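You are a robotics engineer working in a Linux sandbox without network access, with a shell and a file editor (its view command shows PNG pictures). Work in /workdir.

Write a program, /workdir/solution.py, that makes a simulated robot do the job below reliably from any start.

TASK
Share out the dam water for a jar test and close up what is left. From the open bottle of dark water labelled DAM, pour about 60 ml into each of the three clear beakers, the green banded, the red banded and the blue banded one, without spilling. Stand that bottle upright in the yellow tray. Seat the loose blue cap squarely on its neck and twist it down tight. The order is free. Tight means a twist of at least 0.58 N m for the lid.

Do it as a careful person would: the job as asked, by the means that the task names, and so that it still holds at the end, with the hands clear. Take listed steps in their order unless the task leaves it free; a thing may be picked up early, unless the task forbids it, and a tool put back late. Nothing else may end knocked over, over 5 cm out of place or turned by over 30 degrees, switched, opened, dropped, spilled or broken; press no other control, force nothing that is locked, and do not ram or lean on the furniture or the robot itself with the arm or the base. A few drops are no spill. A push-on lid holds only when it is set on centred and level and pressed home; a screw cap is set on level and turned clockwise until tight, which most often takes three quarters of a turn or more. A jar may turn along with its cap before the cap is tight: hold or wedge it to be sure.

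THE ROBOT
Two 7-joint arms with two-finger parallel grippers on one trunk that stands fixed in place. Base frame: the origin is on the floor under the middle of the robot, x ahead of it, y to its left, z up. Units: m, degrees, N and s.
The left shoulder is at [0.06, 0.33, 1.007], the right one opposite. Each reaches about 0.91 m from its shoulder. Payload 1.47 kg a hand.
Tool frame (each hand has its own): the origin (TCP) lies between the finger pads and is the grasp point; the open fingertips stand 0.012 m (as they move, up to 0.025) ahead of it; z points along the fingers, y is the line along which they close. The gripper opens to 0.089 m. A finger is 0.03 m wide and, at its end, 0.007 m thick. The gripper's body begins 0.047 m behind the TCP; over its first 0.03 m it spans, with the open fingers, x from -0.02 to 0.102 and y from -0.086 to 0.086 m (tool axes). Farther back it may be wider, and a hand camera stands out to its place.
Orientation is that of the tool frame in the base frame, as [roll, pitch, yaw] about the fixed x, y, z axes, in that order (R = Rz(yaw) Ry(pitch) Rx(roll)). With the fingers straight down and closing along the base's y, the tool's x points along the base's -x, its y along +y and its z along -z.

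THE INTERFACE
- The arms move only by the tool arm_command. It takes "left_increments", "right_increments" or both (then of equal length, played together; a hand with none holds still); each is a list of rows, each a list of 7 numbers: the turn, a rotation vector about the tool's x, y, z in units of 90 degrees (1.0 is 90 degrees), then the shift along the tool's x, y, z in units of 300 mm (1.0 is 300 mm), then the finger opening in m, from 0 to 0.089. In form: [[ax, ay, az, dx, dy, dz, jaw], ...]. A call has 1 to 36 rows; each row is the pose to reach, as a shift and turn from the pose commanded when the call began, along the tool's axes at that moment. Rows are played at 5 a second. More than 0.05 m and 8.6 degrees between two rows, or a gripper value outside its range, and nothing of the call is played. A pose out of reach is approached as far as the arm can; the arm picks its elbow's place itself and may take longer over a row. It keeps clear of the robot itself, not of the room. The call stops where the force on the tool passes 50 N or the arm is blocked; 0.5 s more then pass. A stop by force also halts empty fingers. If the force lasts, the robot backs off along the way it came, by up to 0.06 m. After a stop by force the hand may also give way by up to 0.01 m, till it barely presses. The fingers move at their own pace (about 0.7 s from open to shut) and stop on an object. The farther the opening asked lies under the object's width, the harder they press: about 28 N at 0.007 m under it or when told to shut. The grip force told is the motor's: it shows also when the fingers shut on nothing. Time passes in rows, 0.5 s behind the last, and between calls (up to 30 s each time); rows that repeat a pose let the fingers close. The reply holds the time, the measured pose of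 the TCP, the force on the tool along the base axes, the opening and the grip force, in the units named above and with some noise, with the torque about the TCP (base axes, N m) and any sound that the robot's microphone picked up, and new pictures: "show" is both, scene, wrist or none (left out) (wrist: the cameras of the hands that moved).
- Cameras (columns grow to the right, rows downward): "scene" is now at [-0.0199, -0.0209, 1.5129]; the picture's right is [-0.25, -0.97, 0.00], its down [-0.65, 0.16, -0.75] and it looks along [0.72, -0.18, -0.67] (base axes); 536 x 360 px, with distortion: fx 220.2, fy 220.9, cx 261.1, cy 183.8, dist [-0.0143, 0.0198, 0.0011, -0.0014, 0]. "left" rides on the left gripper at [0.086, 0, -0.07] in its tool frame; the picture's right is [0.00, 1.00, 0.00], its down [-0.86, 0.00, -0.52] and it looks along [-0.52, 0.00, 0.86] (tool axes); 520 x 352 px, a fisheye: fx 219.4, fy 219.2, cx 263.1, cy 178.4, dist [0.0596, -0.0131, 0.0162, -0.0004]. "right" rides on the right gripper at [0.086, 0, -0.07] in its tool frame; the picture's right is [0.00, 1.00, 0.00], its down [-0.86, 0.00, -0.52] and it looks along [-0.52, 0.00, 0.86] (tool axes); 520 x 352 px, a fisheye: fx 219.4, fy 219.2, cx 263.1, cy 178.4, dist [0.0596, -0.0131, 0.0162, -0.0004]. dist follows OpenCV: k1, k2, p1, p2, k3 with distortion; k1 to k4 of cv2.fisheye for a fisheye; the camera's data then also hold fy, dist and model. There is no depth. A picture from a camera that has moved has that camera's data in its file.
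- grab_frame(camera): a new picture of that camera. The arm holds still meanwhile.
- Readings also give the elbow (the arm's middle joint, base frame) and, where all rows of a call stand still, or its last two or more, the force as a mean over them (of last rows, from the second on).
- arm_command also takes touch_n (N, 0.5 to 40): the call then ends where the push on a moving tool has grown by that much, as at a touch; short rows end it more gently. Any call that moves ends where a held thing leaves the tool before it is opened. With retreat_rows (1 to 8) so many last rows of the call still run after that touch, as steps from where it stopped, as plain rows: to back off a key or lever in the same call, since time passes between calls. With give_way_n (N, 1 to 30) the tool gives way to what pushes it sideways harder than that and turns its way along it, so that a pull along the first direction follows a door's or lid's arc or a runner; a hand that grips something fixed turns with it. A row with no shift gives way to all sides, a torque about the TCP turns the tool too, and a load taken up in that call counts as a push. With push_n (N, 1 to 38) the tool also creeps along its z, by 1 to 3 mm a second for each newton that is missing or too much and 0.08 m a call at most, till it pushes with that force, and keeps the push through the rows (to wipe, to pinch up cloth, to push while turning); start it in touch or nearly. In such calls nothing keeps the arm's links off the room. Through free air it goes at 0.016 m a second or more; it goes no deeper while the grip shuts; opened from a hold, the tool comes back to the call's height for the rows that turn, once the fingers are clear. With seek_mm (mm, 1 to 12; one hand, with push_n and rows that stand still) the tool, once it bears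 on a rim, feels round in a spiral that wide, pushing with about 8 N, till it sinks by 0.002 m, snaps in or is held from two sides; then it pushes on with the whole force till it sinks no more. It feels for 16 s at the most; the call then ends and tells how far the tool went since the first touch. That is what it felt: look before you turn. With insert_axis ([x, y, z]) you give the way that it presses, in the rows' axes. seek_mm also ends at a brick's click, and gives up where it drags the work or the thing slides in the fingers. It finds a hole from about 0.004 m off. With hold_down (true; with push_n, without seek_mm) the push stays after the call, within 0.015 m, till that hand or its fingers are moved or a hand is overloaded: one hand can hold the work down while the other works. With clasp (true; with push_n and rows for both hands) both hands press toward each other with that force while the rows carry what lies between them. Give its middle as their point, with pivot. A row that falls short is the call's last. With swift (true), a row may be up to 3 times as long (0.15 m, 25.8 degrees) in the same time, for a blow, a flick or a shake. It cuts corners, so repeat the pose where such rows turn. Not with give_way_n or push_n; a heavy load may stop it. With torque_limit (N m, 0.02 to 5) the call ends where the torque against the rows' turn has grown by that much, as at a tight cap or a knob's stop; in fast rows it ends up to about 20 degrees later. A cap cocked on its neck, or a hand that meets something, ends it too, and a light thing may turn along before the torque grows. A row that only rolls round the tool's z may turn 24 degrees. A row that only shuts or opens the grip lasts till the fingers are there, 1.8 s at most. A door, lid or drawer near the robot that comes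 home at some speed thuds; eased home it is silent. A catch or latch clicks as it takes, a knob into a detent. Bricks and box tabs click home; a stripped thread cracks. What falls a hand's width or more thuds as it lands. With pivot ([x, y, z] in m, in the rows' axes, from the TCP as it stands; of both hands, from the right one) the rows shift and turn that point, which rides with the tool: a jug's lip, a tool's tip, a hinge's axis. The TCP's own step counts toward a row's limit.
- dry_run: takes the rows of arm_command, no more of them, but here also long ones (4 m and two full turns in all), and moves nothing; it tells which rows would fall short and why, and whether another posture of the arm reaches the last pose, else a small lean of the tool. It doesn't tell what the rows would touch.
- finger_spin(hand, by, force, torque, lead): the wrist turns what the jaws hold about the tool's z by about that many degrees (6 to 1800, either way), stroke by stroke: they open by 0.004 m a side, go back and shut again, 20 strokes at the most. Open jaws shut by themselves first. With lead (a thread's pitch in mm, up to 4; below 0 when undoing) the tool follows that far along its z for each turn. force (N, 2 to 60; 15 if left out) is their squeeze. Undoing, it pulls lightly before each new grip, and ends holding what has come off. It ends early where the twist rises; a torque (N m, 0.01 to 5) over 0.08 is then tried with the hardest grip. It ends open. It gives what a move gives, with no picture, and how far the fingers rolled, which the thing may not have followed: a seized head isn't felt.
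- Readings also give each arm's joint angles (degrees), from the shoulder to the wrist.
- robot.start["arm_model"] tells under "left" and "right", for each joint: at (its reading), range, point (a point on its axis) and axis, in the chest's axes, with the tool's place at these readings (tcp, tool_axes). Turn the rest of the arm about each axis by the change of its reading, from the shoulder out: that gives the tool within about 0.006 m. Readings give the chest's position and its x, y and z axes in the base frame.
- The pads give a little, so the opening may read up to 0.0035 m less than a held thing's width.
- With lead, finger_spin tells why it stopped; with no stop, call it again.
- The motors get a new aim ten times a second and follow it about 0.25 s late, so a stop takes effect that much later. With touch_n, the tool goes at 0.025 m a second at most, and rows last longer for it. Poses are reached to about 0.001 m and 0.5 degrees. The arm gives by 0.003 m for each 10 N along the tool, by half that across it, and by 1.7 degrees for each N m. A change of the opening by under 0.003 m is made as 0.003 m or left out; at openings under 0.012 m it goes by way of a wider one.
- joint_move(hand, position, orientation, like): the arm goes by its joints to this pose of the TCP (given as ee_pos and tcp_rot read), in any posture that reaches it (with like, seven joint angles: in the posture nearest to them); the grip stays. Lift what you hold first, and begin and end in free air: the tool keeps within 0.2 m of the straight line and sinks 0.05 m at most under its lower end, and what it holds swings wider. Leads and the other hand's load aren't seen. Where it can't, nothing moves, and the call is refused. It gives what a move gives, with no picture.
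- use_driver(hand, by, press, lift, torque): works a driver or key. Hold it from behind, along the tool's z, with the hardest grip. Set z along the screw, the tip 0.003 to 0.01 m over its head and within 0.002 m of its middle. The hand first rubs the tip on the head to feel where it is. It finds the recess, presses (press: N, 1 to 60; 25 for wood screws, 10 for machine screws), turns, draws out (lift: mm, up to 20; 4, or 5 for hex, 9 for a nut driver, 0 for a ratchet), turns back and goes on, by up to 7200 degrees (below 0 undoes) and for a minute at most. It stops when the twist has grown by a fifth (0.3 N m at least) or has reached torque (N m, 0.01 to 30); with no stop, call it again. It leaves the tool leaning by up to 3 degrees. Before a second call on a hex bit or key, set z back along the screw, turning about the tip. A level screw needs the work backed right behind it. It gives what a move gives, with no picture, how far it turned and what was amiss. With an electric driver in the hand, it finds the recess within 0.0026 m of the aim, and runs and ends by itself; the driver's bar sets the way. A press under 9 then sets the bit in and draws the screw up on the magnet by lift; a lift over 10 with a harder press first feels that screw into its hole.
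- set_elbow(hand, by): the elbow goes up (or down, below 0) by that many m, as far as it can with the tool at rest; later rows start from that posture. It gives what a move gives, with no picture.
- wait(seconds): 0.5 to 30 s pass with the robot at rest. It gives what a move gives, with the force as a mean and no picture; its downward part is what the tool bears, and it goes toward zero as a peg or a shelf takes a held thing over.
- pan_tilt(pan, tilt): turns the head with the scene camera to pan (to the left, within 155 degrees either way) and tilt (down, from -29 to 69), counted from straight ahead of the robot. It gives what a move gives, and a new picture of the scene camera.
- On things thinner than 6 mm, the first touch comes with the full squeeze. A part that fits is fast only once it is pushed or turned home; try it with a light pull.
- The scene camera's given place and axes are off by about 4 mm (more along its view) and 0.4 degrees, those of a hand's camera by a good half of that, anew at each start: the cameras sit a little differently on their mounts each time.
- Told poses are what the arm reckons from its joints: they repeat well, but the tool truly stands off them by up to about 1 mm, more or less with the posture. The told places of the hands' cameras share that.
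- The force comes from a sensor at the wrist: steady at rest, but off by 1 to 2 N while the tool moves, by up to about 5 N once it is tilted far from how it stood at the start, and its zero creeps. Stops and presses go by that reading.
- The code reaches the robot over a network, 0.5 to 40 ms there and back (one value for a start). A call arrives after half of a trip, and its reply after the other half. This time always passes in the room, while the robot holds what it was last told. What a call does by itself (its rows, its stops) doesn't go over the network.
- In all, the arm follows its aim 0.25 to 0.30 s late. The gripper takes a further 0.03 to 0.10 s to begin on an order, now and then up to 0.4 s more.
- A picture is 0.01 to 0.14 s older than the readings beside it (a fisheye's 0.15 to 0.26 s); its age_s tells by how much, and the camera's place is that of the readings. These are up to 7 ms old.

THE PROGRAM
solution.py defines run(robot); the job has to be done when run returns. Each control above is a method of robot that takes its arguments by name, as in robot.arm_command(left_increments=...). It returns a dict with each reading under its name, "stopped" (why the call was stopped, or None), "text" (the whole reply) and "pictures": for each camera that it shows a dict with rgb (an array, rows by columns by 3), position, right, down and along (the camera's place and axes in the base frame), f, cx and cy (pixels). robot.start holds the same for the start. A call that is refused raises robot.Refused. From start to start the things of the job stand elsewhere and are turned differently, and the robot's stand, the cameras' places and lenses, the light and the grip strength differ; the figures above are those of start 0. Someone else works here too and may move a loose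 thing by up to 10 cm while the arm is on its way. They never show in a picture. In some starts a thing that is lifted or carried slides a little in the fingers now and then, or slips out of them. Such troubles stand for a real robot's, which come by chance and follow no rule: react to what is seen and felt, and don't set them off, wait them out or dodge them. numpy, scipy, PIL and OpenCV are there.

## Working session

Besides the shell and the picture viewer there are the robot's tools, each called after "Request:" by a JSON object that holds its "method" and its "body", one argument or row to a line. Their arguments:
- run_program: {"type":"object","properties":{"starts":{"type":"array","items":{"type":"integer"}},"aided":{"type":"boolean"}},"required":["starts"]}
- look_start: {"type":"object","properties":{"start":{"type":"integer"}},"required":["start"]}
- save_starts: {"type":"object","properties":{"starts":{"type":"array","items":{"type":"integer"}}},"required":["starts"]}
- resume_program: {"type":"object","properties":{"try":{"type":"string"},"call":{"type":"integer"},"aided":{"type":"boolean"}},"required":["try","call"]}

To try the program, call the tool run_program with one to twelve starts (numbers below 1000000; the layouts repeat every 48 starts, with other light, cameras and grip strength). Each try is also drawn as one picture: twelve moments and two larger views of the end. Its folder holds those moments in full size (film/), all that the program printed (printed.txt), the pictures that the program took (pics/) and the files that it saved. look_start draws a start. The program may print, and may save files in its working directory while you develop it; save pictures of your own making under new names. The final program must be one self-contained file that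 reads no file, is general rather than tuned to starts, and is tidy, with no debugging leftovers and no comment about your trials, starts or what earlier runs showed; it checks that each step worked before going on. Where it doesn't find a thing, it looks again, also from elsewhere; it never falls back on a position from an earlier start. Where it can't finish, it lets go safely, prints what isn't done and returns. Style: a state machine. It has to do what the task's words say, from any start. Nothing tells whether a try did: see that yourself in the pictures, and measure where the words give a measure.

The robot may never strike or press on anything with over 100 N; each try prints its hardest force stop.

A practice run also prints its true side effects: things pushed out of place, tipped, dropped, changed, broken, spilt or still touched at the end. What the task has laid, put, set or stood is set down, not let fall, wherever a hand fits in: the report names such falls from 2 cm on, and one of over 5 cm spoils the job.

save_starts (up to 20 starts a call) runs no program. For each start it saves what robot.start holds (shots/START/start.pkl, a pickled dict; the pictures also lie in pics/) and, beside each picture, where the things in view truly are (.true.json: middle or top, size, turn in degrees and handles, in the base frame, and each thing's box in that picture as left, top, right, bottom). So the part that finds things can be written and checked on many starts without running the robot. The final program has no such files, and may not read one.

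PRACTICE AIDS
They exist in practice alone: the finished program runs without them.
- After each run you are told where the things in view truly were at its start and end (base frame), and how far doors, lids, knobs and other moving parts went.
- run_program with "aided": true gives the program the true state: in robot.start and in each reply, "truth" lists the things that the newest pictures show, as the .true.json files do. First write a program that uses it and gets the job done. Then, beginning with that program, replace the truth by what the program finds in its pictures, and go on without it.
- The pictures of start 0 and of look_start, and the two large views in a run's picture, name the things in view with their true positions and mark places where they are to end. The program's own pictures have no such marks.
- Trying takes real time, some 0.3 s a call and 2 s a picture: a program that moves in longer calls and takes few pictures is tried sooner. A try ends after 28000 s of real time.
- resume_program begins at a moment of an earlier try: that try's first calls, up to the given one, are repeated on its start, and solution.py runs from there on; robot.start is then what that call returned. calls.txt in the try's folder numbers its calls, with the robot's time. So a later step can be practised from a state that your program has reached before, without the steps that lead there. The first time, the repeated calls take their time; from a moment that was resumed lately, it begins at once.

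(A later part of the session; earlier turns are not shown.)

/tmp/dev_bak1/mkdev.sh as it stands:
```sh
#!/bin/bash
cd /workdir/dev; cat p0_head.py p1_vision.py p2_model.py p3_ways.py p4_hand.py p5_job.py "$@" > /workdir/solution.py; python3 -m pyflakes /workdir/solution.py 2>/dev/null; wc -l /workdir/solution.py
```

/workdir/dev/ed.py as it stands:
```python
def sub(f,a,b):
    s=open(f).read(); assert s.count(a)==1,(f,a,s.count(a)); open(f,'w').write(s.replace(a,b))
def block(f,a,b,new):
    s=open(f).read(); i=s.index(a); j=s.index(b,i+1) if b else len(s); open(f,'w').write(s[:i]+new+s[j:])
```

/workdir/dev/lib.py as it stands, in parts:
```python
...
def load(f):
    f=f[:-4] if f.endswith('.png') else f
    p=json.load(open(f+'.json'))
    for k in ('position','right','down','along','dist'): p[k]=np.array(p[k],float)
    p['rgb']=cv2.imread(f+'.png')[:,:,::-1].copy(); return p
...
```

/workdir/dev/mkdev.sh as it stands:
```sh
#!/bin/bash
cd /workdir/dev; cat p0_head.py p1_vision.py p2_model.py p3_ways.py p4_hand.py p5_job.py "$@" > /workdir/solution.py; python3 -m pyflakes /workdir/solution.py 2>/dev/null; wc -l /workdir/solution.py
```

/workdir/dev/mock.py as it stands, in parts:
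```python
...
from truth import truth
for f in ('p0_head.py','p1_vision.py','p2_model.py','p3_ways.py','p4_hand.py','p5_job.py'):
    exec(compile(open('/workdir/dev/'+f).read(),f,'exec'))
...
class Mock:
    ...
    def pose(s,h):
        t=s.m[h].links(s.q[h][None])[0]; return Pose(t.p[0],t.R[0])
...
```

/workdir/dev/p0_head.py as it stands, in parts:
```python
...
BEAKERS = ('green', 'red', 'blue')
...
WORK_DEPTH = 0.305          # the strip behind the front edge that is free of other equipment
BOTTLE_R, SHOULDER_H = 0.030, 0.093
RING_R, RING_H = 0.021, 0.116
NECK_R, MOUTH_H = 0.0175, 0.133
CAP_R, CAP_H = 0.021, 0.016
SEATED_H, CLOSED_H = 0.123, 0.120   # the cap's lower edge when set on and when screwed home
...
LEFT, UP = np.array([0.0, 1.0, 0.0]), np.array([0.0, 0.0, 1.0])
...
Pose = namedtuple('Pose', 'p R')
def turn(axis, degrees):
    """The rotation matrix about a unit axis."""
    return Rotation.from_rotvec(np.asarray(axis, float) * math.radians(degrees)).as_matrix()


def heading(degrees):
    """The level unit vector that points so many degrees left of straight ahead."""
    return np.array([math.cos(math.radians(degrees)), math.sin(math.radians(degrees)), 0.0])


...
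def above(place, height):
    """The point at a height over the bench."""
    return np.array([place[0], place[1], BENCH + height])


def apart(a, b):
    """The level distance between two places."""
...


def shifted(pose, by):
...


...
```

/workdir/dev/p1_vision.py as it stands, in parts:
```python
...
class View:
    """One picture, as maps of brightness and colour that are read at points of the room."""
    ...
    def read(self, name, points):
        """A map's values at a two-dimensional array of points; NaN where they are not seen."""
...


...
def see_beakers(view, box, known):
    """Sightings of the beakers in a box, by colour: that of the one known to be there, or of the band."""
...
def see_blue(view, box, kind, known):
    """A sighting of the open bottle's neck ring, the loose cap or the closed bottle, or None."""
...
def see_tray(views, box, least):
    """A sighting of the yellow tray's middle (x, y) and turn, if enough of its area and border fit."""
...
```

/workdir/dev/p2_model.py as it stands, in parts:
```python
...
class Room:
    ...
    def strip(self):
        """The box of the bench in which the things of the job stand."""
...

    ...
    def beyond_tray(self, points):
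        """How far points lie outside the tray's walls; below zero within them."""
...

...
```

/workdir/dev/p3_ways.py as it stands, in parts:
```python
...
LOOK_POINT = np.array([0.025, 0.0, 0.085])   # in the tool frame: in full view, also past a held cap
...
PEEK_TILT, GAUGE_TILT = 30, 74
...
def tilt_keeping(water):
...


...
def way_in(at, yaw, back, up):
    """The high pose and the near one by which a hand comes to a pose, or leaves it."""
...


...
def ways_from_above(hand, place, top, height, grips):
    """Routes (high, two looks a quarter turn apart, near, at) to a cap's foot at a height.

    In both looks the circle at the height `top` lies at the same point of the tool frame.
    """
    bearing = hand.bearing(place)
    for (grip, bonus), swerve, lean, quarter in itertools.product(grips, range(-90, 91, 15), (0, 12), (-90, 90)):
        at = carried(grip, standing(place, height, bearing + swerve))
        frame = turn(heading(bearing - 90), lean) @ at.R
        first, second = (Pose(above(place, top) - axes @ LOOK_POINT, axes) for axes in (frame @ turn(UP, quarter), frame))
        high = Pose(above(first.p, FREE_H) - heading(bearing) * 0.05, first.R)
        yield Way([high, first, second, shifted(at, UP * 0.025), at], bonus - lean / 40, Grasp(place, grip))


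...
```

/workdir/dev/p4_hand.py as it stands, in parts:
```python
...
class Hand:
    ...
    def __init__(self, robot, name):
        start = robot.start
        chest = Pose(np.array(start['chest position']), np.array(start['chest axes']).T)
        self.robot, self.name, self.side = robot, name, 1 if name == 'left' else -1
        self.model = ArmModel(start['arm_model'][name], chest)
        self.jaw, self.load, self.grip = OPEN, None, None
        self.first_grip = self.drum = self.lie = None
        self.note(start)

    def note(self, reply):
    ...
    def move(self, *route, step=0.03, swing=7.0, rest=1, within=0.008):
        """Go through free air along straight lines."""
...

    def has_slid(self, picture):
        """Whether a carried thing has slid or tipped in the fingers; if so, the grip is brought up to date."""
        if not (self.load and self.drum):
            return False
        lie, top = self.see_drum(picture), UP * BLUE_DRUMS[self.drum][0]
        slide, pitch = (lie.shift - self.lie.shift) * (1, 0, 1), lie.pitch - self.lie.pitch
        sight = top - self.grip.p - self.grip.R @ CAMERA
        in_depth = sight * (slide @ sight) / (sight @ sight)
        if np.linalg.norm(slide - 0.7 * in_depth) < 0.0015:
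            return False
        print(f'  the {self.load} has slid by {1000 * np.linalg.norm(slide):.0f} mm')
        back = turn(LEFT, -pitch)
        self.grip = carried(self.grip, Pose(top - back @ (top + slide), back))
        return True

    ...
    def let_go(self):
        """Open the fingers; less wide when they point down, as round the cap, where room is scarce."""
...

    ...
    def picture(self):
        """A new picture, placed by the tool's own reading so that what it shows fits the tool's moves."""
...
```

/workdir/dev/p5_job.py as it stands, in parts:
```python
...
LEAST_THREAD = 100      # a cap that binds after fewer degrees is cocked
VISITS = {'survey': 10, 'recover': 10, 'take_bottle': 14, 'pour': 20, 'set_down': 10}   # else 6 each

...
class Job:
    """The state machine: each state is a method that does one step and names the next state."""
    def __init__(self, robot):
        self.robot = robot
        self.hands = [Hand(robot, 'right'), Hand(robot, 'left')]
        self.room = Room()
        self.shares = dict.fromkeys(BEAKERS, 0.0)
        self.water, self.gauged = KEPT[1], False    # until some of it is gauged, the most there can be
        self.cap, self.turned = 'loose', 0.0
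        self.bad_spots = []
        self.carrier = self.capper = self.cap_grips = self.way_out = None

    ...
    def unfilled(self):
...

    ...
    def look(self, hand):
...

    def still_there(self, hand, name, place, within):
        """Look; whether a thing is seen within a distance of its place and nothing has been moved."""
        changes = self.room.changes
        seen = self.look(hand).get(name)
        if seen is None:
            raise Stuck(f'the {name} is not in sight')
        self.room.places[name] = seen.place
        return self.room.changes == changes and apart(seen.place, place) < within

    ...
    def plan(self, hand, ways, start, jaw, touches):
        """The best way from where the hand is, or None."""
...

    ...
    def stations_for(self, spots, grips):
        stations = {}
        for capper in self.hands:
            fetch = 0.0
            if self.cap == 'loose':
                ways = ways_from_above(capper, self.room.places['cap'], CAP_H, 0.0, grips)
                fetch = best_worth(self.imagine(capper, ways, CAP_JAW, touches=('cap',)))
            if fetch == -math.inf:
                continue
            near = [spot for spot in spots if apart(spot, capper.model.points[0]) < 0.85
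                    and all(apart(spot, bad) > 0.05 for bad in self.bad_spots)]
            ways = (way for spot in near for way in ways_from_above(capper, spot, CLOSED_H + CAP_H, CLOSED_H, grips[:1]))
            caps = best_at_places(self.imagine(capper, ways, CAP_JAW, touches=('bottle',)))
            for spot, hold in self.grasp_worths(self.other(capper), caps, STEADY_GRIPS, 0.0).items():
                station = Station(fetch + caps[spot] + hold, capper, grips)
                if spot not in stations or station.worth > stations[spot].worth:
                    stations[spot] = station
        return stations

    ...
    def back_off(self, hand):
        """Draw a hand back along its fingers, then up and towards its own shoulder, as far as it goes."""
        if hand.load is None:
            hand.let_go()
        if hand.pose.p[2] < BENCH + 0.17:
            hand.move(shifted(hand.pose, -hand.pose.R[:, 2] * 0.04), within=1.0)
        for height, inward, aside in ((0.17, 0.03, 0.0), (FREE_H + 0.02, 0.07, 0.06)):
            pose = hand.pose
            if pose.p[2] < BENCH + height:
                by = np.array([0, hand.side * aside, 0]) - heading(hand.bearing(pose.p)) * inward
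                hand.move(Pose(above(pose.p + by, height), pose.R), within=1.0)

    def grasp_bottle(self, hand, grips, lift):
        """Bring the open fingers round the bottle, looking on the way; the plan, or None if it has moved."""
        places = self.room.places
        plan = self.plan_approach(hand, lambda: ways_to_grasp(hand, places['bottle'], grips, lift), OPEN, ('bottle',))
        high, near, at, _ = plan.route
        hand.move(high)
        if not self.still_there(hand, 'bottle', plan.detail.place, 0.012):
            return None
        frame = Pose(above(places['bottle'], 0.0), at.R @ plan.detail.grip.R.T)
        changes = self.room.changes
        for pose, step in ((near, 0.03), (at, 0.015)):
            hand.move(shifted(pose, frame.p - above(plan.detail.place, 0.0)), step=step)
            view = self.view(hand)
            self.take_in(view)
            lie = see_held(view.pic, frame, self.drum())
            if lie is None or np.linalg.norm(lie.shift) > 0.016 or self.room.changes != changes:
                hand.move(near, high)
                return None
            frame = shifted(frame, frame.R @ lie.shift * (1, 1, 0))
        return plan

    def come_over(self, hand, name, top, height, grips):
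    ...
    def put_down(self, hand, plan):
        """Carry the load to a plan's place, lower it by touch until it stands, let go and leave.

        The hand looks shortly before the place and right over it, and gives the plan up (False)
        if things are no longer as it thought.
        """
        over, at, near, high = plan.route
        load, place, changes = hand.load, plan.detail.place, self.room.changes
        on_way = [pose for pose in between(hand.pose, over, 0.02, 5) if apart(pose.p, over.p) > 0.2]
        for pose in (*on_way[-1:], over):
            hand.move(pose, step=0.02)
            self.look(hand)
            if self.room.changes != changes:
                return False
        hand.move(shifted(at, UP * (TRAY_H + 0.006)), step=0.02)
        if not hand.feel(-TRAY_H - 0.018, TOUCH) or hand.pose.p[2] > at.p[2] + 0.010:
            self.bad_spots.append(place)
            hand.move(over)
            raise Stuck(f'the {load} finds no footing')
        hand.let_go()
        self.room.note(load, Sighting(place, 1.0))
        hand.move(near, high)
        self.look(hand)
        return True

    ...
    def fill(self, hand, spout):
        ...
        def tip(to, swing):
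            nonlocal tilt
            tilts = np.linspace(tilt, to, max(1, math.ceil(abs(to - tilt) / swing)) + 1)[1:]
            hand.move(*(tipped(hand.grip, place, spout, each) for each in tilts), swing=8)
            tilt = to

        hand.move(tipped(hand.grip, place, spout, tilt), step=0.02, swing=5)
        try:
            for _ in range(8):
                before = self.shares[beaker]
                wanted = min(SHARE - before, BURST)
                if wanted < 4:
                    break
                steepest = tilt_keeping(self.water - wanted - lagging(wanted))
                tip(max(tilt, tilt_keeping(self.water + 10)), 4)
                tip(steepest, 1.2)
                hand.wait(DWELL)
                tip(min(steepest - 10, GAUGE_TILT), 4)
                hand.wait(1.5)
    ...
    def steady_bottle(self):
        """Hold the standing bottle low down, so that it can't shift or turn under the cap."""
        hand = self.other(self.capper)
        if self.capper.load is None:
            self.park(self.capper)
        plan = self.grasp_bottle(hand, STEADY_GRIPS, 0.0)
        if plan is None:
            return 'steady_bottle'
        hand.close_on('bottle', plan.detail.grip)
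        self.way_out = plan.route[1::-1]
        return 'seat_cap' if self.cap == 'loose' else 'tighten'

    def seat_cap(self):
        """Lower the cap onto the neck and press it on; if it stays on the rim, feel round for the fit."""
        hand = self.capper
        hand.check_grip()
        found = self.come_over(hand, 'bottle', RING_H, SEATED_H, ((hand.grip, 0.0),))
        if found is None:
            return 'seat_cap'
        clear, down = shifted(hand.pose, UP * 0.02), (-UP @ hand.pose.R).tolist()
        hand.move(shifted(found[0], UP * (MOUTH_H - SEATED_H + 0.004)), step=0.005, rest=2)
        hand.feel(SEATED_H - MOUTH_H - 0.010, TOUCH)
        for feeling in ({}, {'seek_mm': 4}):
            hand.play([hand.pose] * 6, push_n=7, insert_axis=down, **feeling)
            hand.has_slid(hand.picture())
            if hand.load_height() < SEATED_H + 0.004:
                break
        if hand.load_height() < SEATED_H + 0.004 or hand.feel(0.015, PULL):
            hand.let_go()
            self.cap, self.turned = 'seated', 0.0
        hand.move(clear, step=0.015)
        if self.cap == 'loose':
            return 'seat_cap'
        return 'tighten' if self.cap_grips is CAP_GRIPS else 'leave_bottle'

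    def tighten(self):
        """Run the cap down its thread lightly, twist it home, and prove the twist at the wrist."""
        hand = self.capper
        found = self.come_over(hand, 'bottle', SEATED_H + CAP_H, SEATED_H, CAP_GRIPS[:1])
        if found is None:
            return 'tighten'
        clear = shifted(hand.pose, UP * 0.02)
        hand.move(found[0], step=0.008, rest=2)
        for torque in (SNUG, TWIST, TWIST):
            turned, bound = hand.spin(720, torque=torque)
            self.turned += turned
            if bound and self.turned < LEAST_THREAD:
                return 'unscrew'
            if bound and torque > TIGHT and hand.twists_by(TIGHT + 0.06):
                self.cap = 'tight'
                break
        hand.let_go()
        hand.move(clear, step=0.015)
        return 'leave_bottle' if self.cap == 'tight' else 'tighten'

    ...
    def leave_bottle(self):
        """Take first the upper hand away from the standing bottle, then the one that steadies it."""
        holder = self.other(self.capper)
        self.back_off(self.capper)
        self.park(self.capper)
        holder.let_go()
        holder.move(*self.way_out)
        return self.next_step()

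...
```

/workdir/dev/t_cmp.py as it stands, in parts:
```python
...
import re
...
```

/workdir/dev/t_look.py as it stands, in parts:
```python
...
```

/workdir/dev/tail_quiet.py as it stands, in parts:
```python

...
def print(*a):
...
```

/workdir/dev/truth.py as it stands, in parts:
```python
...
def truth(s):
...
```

```bash
cd /workdir/dev && python3 t_cmp.py ../runs/023_start10{49,51,81,32} 2>&1 | cut -c1-150; python3 - <<'E'
import glob,pickle
S=pickle.load(open('/workdir/shots/0/start.pkl','rb')); print(S['arm_model']['right']['range'][6],S['arm_model']['left']['range'][6])
for r in sorted(glob.glob('/workdir/runs/02[23]_*')):
    L=open(r+'/log.txt').read().split('\n'); R=[(a,eval(b)) for a,b in zip(L[::2],L[1::2]) if b.strip()!='{}']
    i=[k for k,(a,d) in enumerate(R) if 'finger_spin' in a]; h='left' if R[i[0]][1]['left_ee_pos'][2]>1 else 'right'
    j=[k for k,(a,d) in enumerate(R) if 'let_go<tighten' in a][0]
    print(r[-4:],h[0],[round(R[k][1][h+'_joint angles'][6]) for k in [i[0]-1]+i+[j,j+1]],end='; ')
E
```

```text
 1049 lean 15 [-4.  -8.7 -4.  -8.7] : (0.0 0.0|0.0 0.0) (-0.5 -1.1|-0.5 -1.0) (4.7 6.5|0.1 -0.2)
 1051 lean 15 [-1.5 -2.7 -1.5 -2.7] : (-1.1 0.5|-1.1 0.5) (-1.3 -0.2|-1.3 -0.2) (-1.2 0.1|-0.6 0.9)
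 1081 lean 0 [-2.3 -6.  -2.4 -6. ] : (-0.6 -0.6|-0.7 -0.6) (-1.1 -1.4|-1.0 -1.3) (-2.1 -2.4|-2.6 -2.7)
 1032Traceback (most recent call last):
  File "/workdir/dev/t_cmp.py", line 6, in <module>
    print('\n',run[-4:],end=''); closed=min([int(a.split()[0]) for a in open(run+'/log.txt') if 'let_go<seat_cap' in a]+[10**9]); ref=None
                                                                        ~~~~^^^^^^^^^^^^^^^^
FileNotFoundError: [Errno 2] No such file or directory: '../runs/023_start1032/log.txt'
[-175.0, 175.0] [-175.0, 175.0]
1019 l [0, -14, -21, -24, 1]; 1032 l [43, 31, 20, 18, 44]; 1035 r [-34, -22, -12, -9, -33]; 1041 l [60, -10, -15, -18, 59]; 1006 r [74, 86, 94, 97, 74]; 1008 r [72, 87, 92, 95, 72]; 1021 l [-2, -15, -25, -27, -2]; 1030 r [6, 23, 28, 31, 10]; 1040 l [-2, -14, -19, -22, -1]; 1044 l [38, 28, 24, 21, 42]; 1047 r [-90, 94, 106, 109, 175]; 1049 l [4, -4, -11, -14, 9]; 1051 l [62, -9, -13, -16, 62]; 1053 l [31, 18, 12, 9, 31]; 1081 l [-2, -15, -22, -25, -2]; 1094 l [-87, -94, -106, -108, -86]; 
```

```bash
cd /workdir/dev && python3 - <<'E'
from ed import *
sub('p4_hand.py',"def has_slid(self, picture):","def has_slid(self, picture, least=0.0015):")
sub('p4_hand.py',"0.7 * in_depth) < 0.0015:","0.7 * in_depth) < least:")
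sub('p4_hand.py',"        self.first_grip = self.drum = self.lie = None\n","        self.first_grip = self.drum = self.lie = None\n        self.way_in = []\n")
sub('p5_job.py',"            hand.has_slid(hand.picture())\n","            hand.has_slid(hand.picture(), least=0.004)\n")
sub('p5_job.py','''        clear = shifted(hand.pose, UP * 0.02)
        hand.move(found[0], step=0.008, rest=2)
''','''        hand.move(found[0], step=0.008, rest=2)
''')
sub('p5_job.py','''        hand.move(clear, step=0.015)
        return 'leave_bottle' if''','''        hand.move(shifted(hand.pose, UP * 0.045), step=0.015)
        return 'leave_bottle' if''')
sub('p5_job.py','''        """Draw a hand back along its fingers, then up and towards its own shoulder, as far as it goes."""
        if hand.load is None:
            hand.let_go()
''','''        """Draw a hand back: by the way it came to the bottle, else along its fingers, up and towards its shoulder."""
        if hand.load is None:
            hand.let_go()
        if hand.way_in and np.linalg.norm(hand.pose.p - hand.way_in[-1].p) < 0.01:
            hand.move(*hand.way_in[-2::-1])
            return
''')
sub('p5_job.py','''            frame = shifted(frame, frame.R @ lie.shift * (1, 1, 0))
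        return plan''','''            frame = shifted(frame, frame.R @ lie.shift * (1, 1, 0))
        hand.way_in = [high, near, hand.pose]
        return plan''')
sub('p5_job.py',"        self.way_out = plan.route[1::-1]\n","")
sub('p5_job.py',"self.carrier = self.capper = self.cap_grips = self.way_out = None","self.carrier = self.capper = self.cap_grips = None")
sub('p5_job.py','''        holder.let_go()
        holder.move(*self.way_out)
''','''        holder.let_go()
        self.back_off(holder)
''')
E
python3 mock.py 6 20 39; ./mkdev.sh tail_log.py tail_quiet.py
```

```text
6 Done. takes 3 rec 0 cap right sim 315 cpu 9 worst [(-4.4, 'bottle', 'right'), (-3.2, 'bottle', 'left')]
20 Done. takes 2 rec 0 cap right sim 290 cpu 7 worst [(-3.5, 'bottle', 'right'), (-2.6, 'green', 'right')]
39 Done. takes 2 rec 0 cap right sim 288 cpu 6 worst [(-10.1, 'bottle', 'right'), (-4.6, 'cap', 'right')]
1638 /workdir/solution.py
```

```bash
cd /workdir/dev && time python3 t_false.py ../runs/02[123]_start* 2>&1 | grep "off" | awk '{ if ($(NF-2)>=20) print }' | cut -c1-120 | head -40
```

```text
   174 /207_right.png survey<attempt<run bottle [0.727 0.347] off 26 worth 0.6
   191 /226_right.png survey<attempt<run bottle [0.697 0.265] off 21 worth 1.1
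   3 /004_right.png survey<attempt<run cap [ 0.633 -0.062] off 183 worth 0.7
   4 s/005_left.png survey<attempt<run cap [ 0.633 -0.063] off 182 worth 1.7
   12 /014_right.png grasp_bottle<take_bottle<attempt cap [ 0.629 -0.063] off 182 worth 1.7
   14 /017_right.png grasp_bottle<take_bottle<attempt cap [ 0.628 -0.064] off 181 worth 4.1
   18 /021_right.png look<take_bottle<attempt cap [ 0.629 -0.063] off 182 worth 2.2
   42 /052_right.png look<still_there<pour cap [ 0.631 -0.064] off 181 worth 1.3
   89 s/111_left.png look<plan_approach<come_over cap [ 0.631 -0.064] off 181 worth 3.7
   93 s/115_left.png look<still_there<come_over cap [ 0.631 -0.064] off 181 worth 5.4
   95 s/117_left.png look<still_there<come_over cap [ 0.632 -0.067] off 178 worth 6.0
real	2m38.810s
user	2m33.185s
sys	0m6.087s
```

```bash
cd /workdir/dev && cat > t_fill.py <<'E'
from lib import *
import re
E=json.load(open('edges.json')); n=0; err=[]
for f in sorted(glob.glob('../runs/02[0-9]_start*/gauge_*.pkl')):
    s=int(re.findall(r'start(\d+)',f)[0]); edge=E[str(s%48)]['edge']; box=(edge,edge+WORK_DEPTH,-.8,.8)
    known={k:np.array(v) for k,v in truth(s%48).items()}; known['cap']=np.array(E[str(s%48)]['cap']) if s%48!=43 else np.array([.632,-.066])
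    p,place,seen,balls=pickle.load(open(f,'rb')); v=View(p,balls); got=see_beakers(v,box,known); got['cap']=see_blue(v,box,'cap',known); got['tray']=see_tray([v],box,.62); n+=1
    b=min(BEAKERS,key=lambda b:apart(known[b],place)); err.append(apart(got[b].place,place) if b in got else np.nan)
    for k,x in got.items():
        if x and apart(x.place,known[k])>.015: print(f[8:],k,'off %.0f w %.1f'%(apart(x.place,known[k])*1e3,x.worth))
err=np.array(err); print(n,np.isnan(err).sum(),np.nanpercentile(err*1e3,[50,90,100]))
E
time python3 t_fill.py
```

```text
023_start1044/gauge_00.pkl tray off 23 w 0.9
023_start1044/gauge_01.pkl tray off 28 w 0.9
023_start1044/gauge_02.pkl tray off 18 w 1.2
154 6 [1.0405 1.8328 3.226 ]
real	0m41.356s
user	0m39.958s
sys	0m1.693s
```

```bash
cd /workdir/dev && python3 - <<'E'
from ed import *
sub('p5_job.py','''    def still_there(self, hand, name, place, within):''','''    def sees_change(self, hand):
        """Look; whether a thing has been moved or the carried bottle has slid."""
        changes = self.room.changes
        self.look(hand)
        return self.room.changes != changes

    def still_there(self, hand, name, place, within):''')
sub('p5_job.py',"load, place, changes = hand.load, plan.detail.place, self.room.changes","load, place = hand.load, plan.detail.place")
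sub('p5_job.py','''            self.look(hand)
            if self.room.changes != changes:
                return False
''','''            if self.sees_change(hand):
                return False
''')
sub('p5_job.py','''        try:
            for _ in range(8):
''','''        try:
            tip(np.clip(tilt_keeping(self.water) - 10, tilt, GAUGE_TILT), 4)
            if self.sees_change(hand):
                return
            for _ in range(8):
''')
sub('p5_job.py',"'pour': 20","'pour': 30")
E
cat > tail_shift.py <<'E'


_survey, _rng, _done = Job.survey, np.random.default_rng(int(np.sum(np.abs(robot_seed := [7])))), set()


def _wrap(state, names):
    old = getattr(Job, state)

    def new(self):
        if state not in _done or (state == 'pour' and len(self.unfilled()) not in _done):
            _done.update((state, len(self.unfilled())) if state == 'pour' else (state,))
            rng = np.random.default_rng(int(1e4 * abs(self.hands[0].robot.start['left_ee_pos'][0])) + len(_done))
            for name in names(self):
                for _ in range(100):
                    p = self.room.places[name][:2] + rng.uniform(0.03, 0.1) * heading(rng.uniform(0, 360))[:2]
                    if self.room.edge + 0.04 < p[0] < self.room.edge + 0.27 and (name == 'tray' or self.room.beyond_tray(p) > 0.05) and all(
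                            apart(p, q) > (0.17 if name == 'tray' else 0.08) for k, q in self.room.places.items() if k not in (name, 'tray')):
                        print(f'  FAKE {name} {1000 * apart(p, self.room.places[name]):.0f}')
                        self.room.places[name] = np.r_[p, self.room.places[name][2:]]
                        self.room.worths[name] = 3.0
                        break
        return old(self)
    setattr(Job, state, new)


_wrap('take_bottle', lambda job: ['bottle'])
_wrap('pour', lambda job: job.unfilled()[-1:])
_wrap('take_cap', lambda job: ['cap'])
_wrap('steady_bottle', lambda job: ['bottle'])
_wrap('stand_in_tray', lambda job: ['tray'])
E
sed -i '3d' tail_shift.py; sed -i '2a _done = set()' tail_shift.py; python3 mock.py 20; ./mkdev.sh tail_log.py tail_quiet.py tail_shift.py
```

```text
20 Done. takes 2 rec 0 cap right sim 293 cpu 7 worst [(-3.5, 'bottle', 'right'), (-2.6, 'green', 'right')]
1676 /workdir/solution.py
```

Request:
{"method": "run_program", "body": {
  "starts": [1030,1010,1012,1015,1017],
  "aided": true
}}

```text
start 1030: the program ran to its end; ended at 346 s after 203 calls; force stops 0; side effects: none; picture: runs/024_start1030/film.png
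truly, at the start (base frame, m): sample bottle middle [0.71, 0.117, 0.946], turned 8.0 degrees; green banded beaker middle [0.735, -0.031, 0.925], turned -79.0 degrees; red banded beaker middle [0.688, -0.288, 0.925], turned 104.0 degrees; blue banded beaker middle [0.578, -0.03, 0.925], turned -89.0 degrees; yellow fittings tray top [0.721, 0.317, 0.883], turned -92.0 degrees
truly, at the end (base frame, m): sample bottle middle [0.721, 0.325, 0.95], turned 74.0 degrees; green banded beaker middle [0.735, -0.031, 0.925], turned -80.0 degrees; red banded beaker middle [0.688, -0.288, 0.925], turned 104.0 degrees; blue banded beaker middle [0.578, -0.03, 0.925], turned -89.0 degrees; yellow fittings tray top [0.721, 0.317, 0.883], turned -92.0 degrees; lid middle [0.721, 0.325, 1.013], turned -140.0 degrees; fittings tray middle [0.721, 0.317, 0.9], turned -92.0 degrees
truly, parts that move: electrode arm slides from 0 (shut) to 90 (open) mm: 0.1 at the start, 0.1 to 0.1 on the way, 0.1 at the end; acidity meter power button slides from 0 (shut) to 3 (open) mm: -0 at the start, -0 to -0 on the way, -0 at the end; acidity meter read button slides from 0 (shut) to 3 (open) mm: -0 at the start, -0 to -0 on the way, -0 at the end; turbidity meter power button slides from 0 (shut) to 3 (open) mm: -0 at the start, -0 to -0 on the way, -0 at the end; turbidity meter zero button slides from 0 (shut) to 3 (open) mm: -0 at the start, -0 to -0 on the way, -0 at the end; ball valve handle turns from 0 (shut) to 90 (open) degrees: -0 at the start, -0 to -0 on the way, -0 at the end; turbidity meter read button slides from 0 (shut) to 3 (open) mm: -0 at the start, -0 to -0 on the way, -0 at the end; pump rollers turns from 0 (shut) to 360 (open) degrees: -0 at the start, -0 to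 -0 on the way, -0 at the end
survey|takeB|FAKE bottle 51|MOVED bottle 53 w4.1 call 7|FAKE blue 61|red 15|red 55|red 59|FAKE blue 57|green 43|green 62|FAKE blue 65|MOVED blue 48 w3.2 call 70|bottle has slid by 4 mm|bottle has slid by 3 mm|blue 34|blue 58|set_down|bottle has slid by 7 mm|set_down|take_cap|FAKE cap 42|MOVED cap 43 w3.5 call 115|steadyB|FAKE bottle 44|MOVED bottle 44 w4.6 call 129|seat_cap|push 123|tighten|spun 227|spun 1|0.69Nm|leaveB|takeB|stand_in_tray|FAKE tray 98|MOVED tray 100 w1.7 call 189|stand_in_tray|survey|Done.

start 1010: the program ran to its end; ended at 434 s after 252 calls; force stops 0; side effects: none; picture: runs/024_start1010/film.png
truly, at the start (base frame, m): sample bottle middle [0.76, 0.255, 0.946], turned 2.0 degrees; green banded beaker middle [0.757, -0.057, 0.925], turned -81.0 degrees; red banded beaker middle [0.592, -0.216, 0.925], turned -60.0 degrees; blue banded beaker middle [0.711, -0.185, 0.925], turned -166.0 degrees; yellow fittings tray top [0.727, 0.557, 0.883], turned 83.0 degrees
truly, at the end (base frame, m): sample bottle middle [0.726, 0.56, 0.95], turned -26.0 degrees; green banded beaker middle [0.757, -0.057, 0.925], turned -81.0 degrees; red banded beaker middle [0.592, -0.216, 0.925], turned -60.0 degrees; blue banded beaker middle [0.711, -0.185, 0.925], turned -166.0 degrees; yellow fittings tray top [0.727, 0.557, 0.883], turned 83.0 degrees; lid middle [0.726, 0.56, 1.013], turned 94.0 degrees
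truly, parts that move: acidity meter read button slides from 0 (shut) to 3 (open) mm: -0 at the start, -0 to -0 on the way, -0 at the end; turbidity meter power button slides from 0 (shut) to 3 (open) mm: -0 at the start, -0 to -0 on the way, -0 at the end; acidity meter power button slides from 0 (shut) to 3 (open) mm: -0 at the start, -0 to -0 on the way, -0 at the end; electrode arm slides from 0 (shut) to 90 (open) mm: 0.1 at the start, 0.1 to 0.1 on the way, 0.1 at the end; ball valve handle turns from 0 (shut) to 90 (open) degrees: -0 at the start, -0 to -0 on the way, -0 at the end; turbidity meter read button slides from 0 (shut) to 3 (open) mm: -0 at the start, -0 to -0 on the way, -0 at the end; turbidity meter zero button slides from 0 (shut) to 3 (open) mm: -0 at the start, -0 to -0 on the way, -0 at the end; pump rollers turns from 0 (shut) to 360 (open) degrees: -0 at the start, -0 to -0 on the way, -0 at the end
survey|takeB|FAKE bottle 36|MOVED bottle 37 w4.4 call 7|FAKE blue 43|MOVED blue 43 w4.1 call 23|blue 12|blue 58|FAKE red 64|green 43|green 64|FAKE red 71|red is not in sight|recover|MOVED red 130 w3.1 call 80|survey|takeB|red 35|red 60|set_down|take_cap|FAKE cap 81|MOVED cap 85 w2.2 call 129|steadyB|FAKE bottle 67|MOVED bottle 69 w4.5 call 143|seat_cap|push 124|tighten|spun 237|spun 1|0.72Nm|leaveB|takeB|stand_in_tray|FAKE tray 85|bottle finds no footing|recover|MOVED tray 77 w1.5 call 221|survey|takeB|stand_in_tray|survey|Done.

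start 1012: the program ran to its end; ended at 327 s after 187 calls; force stops 0; side effects: none; picture: runs/024_start1012/film.png
truly, at the start (base frame, m): sample bottle middle [0.758, -0.115, 0.946], turned -175.0 degrees; green banded beaker middle [0.751, -0.215, 0.925], turned 65.0 degrees; red banded beaker middle [0.774, -0.378, 0.925], turned -43.0 degrees; blue banded beaker middle [0.648, -0.404, 0.925], turned 174.0 degrees; yellow fittings tray top [0.695, 0.318, 0.883], turned -55.0 degrees; lid middle [0.63, 0.019, 0.888], turned 0.0 degrees
truly, at the end (base frame, m): sample bottle middle [0.631, 0.377, 0.95], turned -144.0 degrees; green banded beaker middle [0.751, -0.215, 0.925], turned 65.0 degrees; red banded beaker middle [0.774, -0.378, 0.925], turned -43.0 degrees; blue banded beaker middle [0.648, -0.404, 0.925], turned 174.0 degrees; yellow fittings tray top [0.695, 0.318, 0.883], turned -55.0 degrees; lid middle [0.631, 0.377, 1.013], turned 81.0 degrees; fittings tray middle [0.695, 0.318, 0.9], turned -55.0 degrees
truly, parts that move: ball valve handle turns from 0 (shut) to 90 (open) degrees: -0 at the start, -0 to -0 on the way, -0 at the end; turbidity meter read button slides from 0 (shut) to 3 (open) mm: -0 at the start, -0 to -0 on the way, -0 at the end; turbidity meter zero button slides from 0 (shut) to 3 (open) mm: -0 at the start, -0 to -0 on the way, -0 at the end; turbidity meter power button slides from 0 (shut) to 3 (open) mm: -0 at the start, -0 to -0 on the way, -0 at the end; pump rollers turns from 0 (shut) to 360 (open) degrees: -0 at the start, -0 to -0 on the way, -0 at the end; dosing pump dose dial turns from 0 (shut) to 120 (open) degrees: -0 at the start, -0 to -0 on the way, -0 at the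 end; elbows drawer slides from 0 (shut) to 368 (open) mm: 0 at the start, 0 to 0 on the way, 0 at the end; vials drawer slides from 0 (shut) to 368 (open) mm: 0 at the start, 0 to 0 on the way, 0 at the end
survey|takeB|FAKE bottle 50|MOVED bottle 47 w4.5 call 7|FAKE blue 55|MOVED blue 51 w3.6 call 23|red 11|red 56|FAKE blue 46|green 42|green 62|FAKE blue 64|MOVED blue 36 w4.2 call 70|blue 40|blue 62|set_down|take_cap|FAKE cap 32|MOVED cap 35 w3.4 call 101|steadyB|FAKE bottle 44|MOVED bottle 41 w4.0 call 115|seat_cap|push 124|tighten|spun 243|spun 1|0.75Nm|leaveB|takeB|stand_in_tray|FAKE tray 90|survey|Done.

start 1015: the program ran to its end; ended at 447 s after 252 calls; force stops 0; side effects: none; picture: runs/024_start1015/film.png
truly, at the start (base frame, m): sample bottle middle [0.761, -0.002, 0.946], turned -160.0 degrees; green banded beaker middle [0.843, -0.126, 0.925], turned 109.0 degrees; red banded beaker middle [0.759, -0.346, 0.925], turned -114.0 degrees; blue banded beaker middle [0.71, -0.204, 0.925], turned -39.0 degrees; yellow fittings tray top [0.739, 0.249, 0.883], turned -2.0 degrees
truly, at the end (base frame, m): sample bottle middle [0.769, 0.298, 0.95], turned -108.0 degrees; green banded beaker middle [0.843, -0.126, 0.925], turned 109.0 degrees; red banded beaker middle [0.759, -0.346, 0.925], turned -114.0 degrees; blue banded beaker middle [0.71, -0.204, 0.925], turned -39.0 degrees; yellow fittings tray top [0.739, 0.249, 0.883], turned -2.0 degrees; lid middle [0.769, 0.298, 1.013], turned -64.0 degrees; fittings tray middle [0.739, 0.249, 0.9], turned -2.0 degrees
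truly, parts that move: turbidity meter power button slides from 0 (shut) to 3 (open) mm: -0 at the start, -0 to -0 on the way, -0 at the end; ball valve handle turns from 0 (shut) to 90 (open) degrees: -0 at the start, -0 to -0 on the way, -0 at the end; turbidity meter zero button slides from 0 (shut) to 3 (open) mm: -0 at the start, -0 to -0 on the way, -0 at the end; turbidity meter read button slides from 0 (shut) to 3 (open) mm: -0 at the start, -0 to -0 on the way, -0 at the end; elbows drawer slides from 0 (shut) to 368 (open) mm: 0 at the start, 0 to 0 on the way, 0 at the end; electrode arm slides from 0 (shut) to 90 (open) mm: 0.1 at the start, 0.1 to 0.1 on the way, 0.1 at the end; acidity meter read button slides from 0 (shut) to 3 (open) mm: -0 at the start, -0 to -0 on the way, -0 at the end; acidity meter power button slides from 0 (shut) to 3 (open) mm: -0 at the start, -0 to -0 on the way, -0 at the end
survey|takeB|FAKE bottle 55|MOVED bottle 57 w4.5 call 7|FAKE blue 35|red 13|red 54|red 57|FAKE blue 76|green 45|green 63|FAKE blue 82|MOVED blue 63 w1.7 call 70|blue 38|blue 60|set_down|take_cap|FAKE cap 37|MOVED cap 37 w2.4 call 101|steadyB|FAKE bottle 47|left hand has no clear way to bottle|recover|MOVED bottle 48 w6.6 call 119|recover|survey|takeB|set_down|take_cap|steadyB|seat_cap|push 123|tighten|spun 234|spun 1|0.65Nm|leaveB|takeB|stand_in_tray|FAKE tray 60|survey|Done.

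start 1017: the program ran to its end; ended at 375 s after 219 calls; force stops 0; side effects: none; picture: runs/024_start1017/film.png
truly, at the start (base frame, m): sample bottle middle [0.793, -0.161, 0.946], turned 112.0 degrees; green banded beaker middle [0.669, -0.322, 0.925], turned -176.0 degrees; red banded beaker middle [0.717, -0.511, 0.925], turned 93.0 degrees; blue banded beaker middle [0.816, -0.363, 0.925], turned -60.0 degrees; yellow fittings tray top [0.743, 0.123, 0.883], turned 137.0 degrees
truly, at the end (base frame, m): sample bottle middle [0.769, 0.103, 0.95], turned 87.0 degrees; green banded beaker middle [0.669, -0.322, 0.925], turned -176.0 degrees; red banded beaker middle [0.717, -0.511, 0.925], turned 93.0 degrees; blue banded beaker middle [0.816, -0.363, 0.925], turned -60.0 degrees; yellow fittings tray top [0.743, 0.123, 0.883], turned 137.0 degrees; lid middle [0.769, 0.103, 1.013], turned 51.0 degrees; fittings tray middle [0.743, 0.123, 0.9], turned 137.0 degrees
truly, parts that move: ball valve handle turns from 0 (shut) to 90 (open) degrees: -0 at the start, -0 to -0 on the way, -0 at the end; turbidity meter zero button slides from 0 (shut) to 3 (open) mm: -0 at the start, -0 to -0 on the way, -0 at the end; turbidity meter read button slides from 0 (shut) to 3 (open) mm: -0 at the start, -0 to -0 on the way, -0 at the end; pump rollers turns from 0 (shut) to 360 (open) degrees: -0 at the start, -0 to -0 on the way, -0 at the end; elbows drawer slides from 0 (shut) to 368 (open) mm: 0 at the start, 0 to 0 on the way, 0 at the end; dosing pump dose dial turns from 0 (shut) to 120 (open) degrees: -0 at the start, -0 to -0 on the way, -0 at the end; turbidity meter power button slides from 0 (shut) to 3 (open) mm: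 -0 at the start, -0 to -0 on the way, -0 at the end
survey|takeB|FAKE bottle 91|MOVED bottle 91 w2.3 call 7|FAKE blue 70|red 11|red 59|FAKE blue 44|blue is not in sight|recover|MOVED blue 69 w2.8 call 54|survey|takeB|blue 45|blue 54|blue 59|FAKE green 43|MOVED green 42 w4.5 call 103|green 44|green 61|set_down|take_cap|FAKE cap 46|MOVED cap 49 w3.5 call 134|steadyB|FAKE bottle 69|MOVED bottle 76 w2.6 call 148|seat_cap|push 124|tighten|spun 244|spun 1|0.69Nm|leaveB|takeB|stand_in_tray|FAKE tray 43|survey|Done.
```

```bash
cd /workdir && cat runs/02[1-4]*/log.txt | grep -v "^    " | sed 's/^[0-9]* [a-z_]* [^ ]* t=[^ ]* //' | sed 's/[0-9.]\+/N/g' | cut -c1-170 | sort | uniq -c | sort -rn | head -24
```

```text
   1159 ['taken']
   1128 ["right joints allow a turn about the tool's z of: [N, -N]"]
   1041 ["left joints allow a turn about the tool's z of: [N, -N]"]
    588 []
    412 ['every row is in reach']
     46 ["left joints allow a turn about the tool's z of: [N, -N]", "stopped in row N (left hand): the force on the tool changed by as much as was asked; the commanded pose now l
     44 ['fingers rolled: N', 'strokes: N', 'stopped: the twist at the wrist rose to the torque asked for']
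     34 ["right joints allow a turn about the tool's z of: [N, -N]", "stopped in row N (right hand): the force on the tool changed by as much as was asked; the commanded pose now
      2 ['right hand out of reach, approached as far as the arm can: row N (row N: joint N at its end (N is at the shoulder); short by N m and N degrees)', "right joints allow a 
      1 ['left hand out of reach, approached as far as the arm can: row N (row N: the arm is stretched; short by N m and N degrees)', "left joints allow a turn about the tool's z
      1 ["right joints allow a turn about the tool's z of: [N, N]"]
      1 ["right joints allow a turn about the tool's z of: [N, -N]", 'the right tool went since the first touch: [-N, N, -N]', 'stopped in row N (right hand): it sank and bears a
      1 ["left joints allow a turn about the tool's z of: [N, -N]", 'the left tool went since the first touch: [N, N, -N]', 'stopped in row N (left hand): it sank and bears again
      1 ["left joints allow a turn about the tool's z of: [N, -N]", 'stopped in row N (left hand): the held thing left the tool; the commanded pose is now the measured one']
```

```bash
cd /workdir/dev && ./mkdev.sh && awk 'length>120{print FILENAME": "FNR": "length}' p[0-5]_*.py; python3 - <<'E'
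import ast,re
s=open('/workdir/solution.py').read(); t=ast.parse(s)
names=set()
for n in ast.walk(t):
    if isinstance(n,(ast.FunctionDef,ast.ClassDef)): names.add(n.name)
for n in t.body:
    if isinstance(n,ast.Assign):
        for x in ast.walk(n.targets[0]):
            if isinstance(x,ast.Name): names.add(x.id)
print([n for n in names if len(re.findall(r'\b'+n+r'\b',s))<2])
E
python3 -m pyflakes --version; python3 -m pycodestyle --version
```

```text
1546 /workdir/solution.py
p3_ways.py: 85: 122
p5_job.py: 212: 121
['RING_R']
python3.13: No module named pyflakes
python3.13: No module named pycodestyle
```

```bash
cd /workdir && grep -H "arm is stretched" runs/02[1-4]*/log.txt | cut -c1-260; cd dev; python3 - <<'E'
from ed import *
sub('p0_head.py',"RING_R, RING_H = 0.021, 0.116\n","RING_H = 0.116              # the blue ring on the bottle's neck, as wide as the cap\n")
sub('p3_ways.py','''        first, second = (Pose(above(place, top) - axes @ LOOK_POINT, axes) for axes in (frame @ turn(UP, quarter), frame))
''','''        first, second = (Pose(above(place, top) - axes @ LOOK_POINT, axes)
                         for axes in (frame @ turn(UP, quarter), frame))
''')
sub('p5_job.py','''            ways = (way for spot in near for way in ways_from_above(capper, spot, CLOSED_H + CAP_H, CLOSED_H, grips[:1]))
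''','''            ways = (way for spot in near
                    for way in ways_from_above(capper, spot, CLOSED_H + CAP_H, CLOSED_H, grips[:1]))
''')
E
cat > lint.py <<'E'
import ast,builtins,symtable,re
s=open('/workdir/solution.py').read(); top=symtable.symtable(s,'s','exec'); known={x.get_name() for x in top.get_symbols() if x.is_assigned() or x.is_imported() or x.is_namespace()}|set(dir(builtins))
def walk(t):
    for x in t.get_symbols():
        if x.is_global() and x.is_referenced() and x.get_name() not in known: print('undefined',x.get_name(),t.get_name())
        if t.get_type()=='function' and x.is_local() and not x.is_referenced() and x.get_name() not in('_','.0','self') and not any(x.get_name() in [y.get_name() for y in c.get_symbols()] for c in t.get_children()): print('unused',x.get_name(),t.get_name())
    for c in t.get_children(): walk(c)
walk(top)
for n in known-set(dir(builtins)):
    if len(re.findall(r'\b'+n+r'\b',s))<2: print('once',n)
attrs=set(re.findall(r'(?:self|hand|room|holder)\.(\w+)',s)); defs=set(re.findall(r'def (\w+)',s))
for a in sorted(attrs-defs):
    if not re.search(r'self\.'+a+r'\b[^\n]*= ',s): print('attr?',a)
print([i+1 for i,l in enumerate(s.split('\n')) if len(l)>120])
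E
./mkdev.sh; python3 lint.py
```

```text
runs/024_start1015/log.txt:217 arm_command play<play<move<tighten<attempt t=391.8 ['left hand out of reach, approached as far as the arm can: row 3 (row 3: the arm is stretched; short by 0.007 m and 0.0 degrees)', "left joints allow a turn about the tool's z o
1548 /workdir/solution.py
unused step path
unused swing path
unused place band_colour
unused known see_beakers
unused jaw fingertip_balls
unused linkage hand_balls
unused radius gaps
unused level gaps
unused worth foresee
unused grip ways_to_pour
unused here rows
unused others free_spots
attr? DRUMS
attr? WIDTHS
[]
```

```bash
cd /workdir/dev && python3 - <<'E'
from ed import *
sub('p5_job.py',"hand.move(shifted(hand.pose, UP * 0.045), step=0.015)","hand.move(shifted(hand.pose, UP * 0.045), step=0.015, within=0.02)")
sub('p5_job.py',"hand.move(clear, step=0.015)","hand.move(clear, step=0.015, within=0.02)")
E
python3 mock.py 20; ./mkdev.sh; python3 lint.py | grep -v "^unused"; tail -5 ../solution.py; cp ../solution.py /workdir/dev/clean_v1.py
```

```text
20 Done. takes 2 rec 0 cap right sim 293 cpu 7 worst [(-3.5, 'bottle', 'right'), (-2.6, 'green', 'right')]
1548 /workdir/solution.py
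attr? DRUMS
attr? WIDTHS
[]
        return 'finish'


def run(robot):
    Job(robot).run()
```

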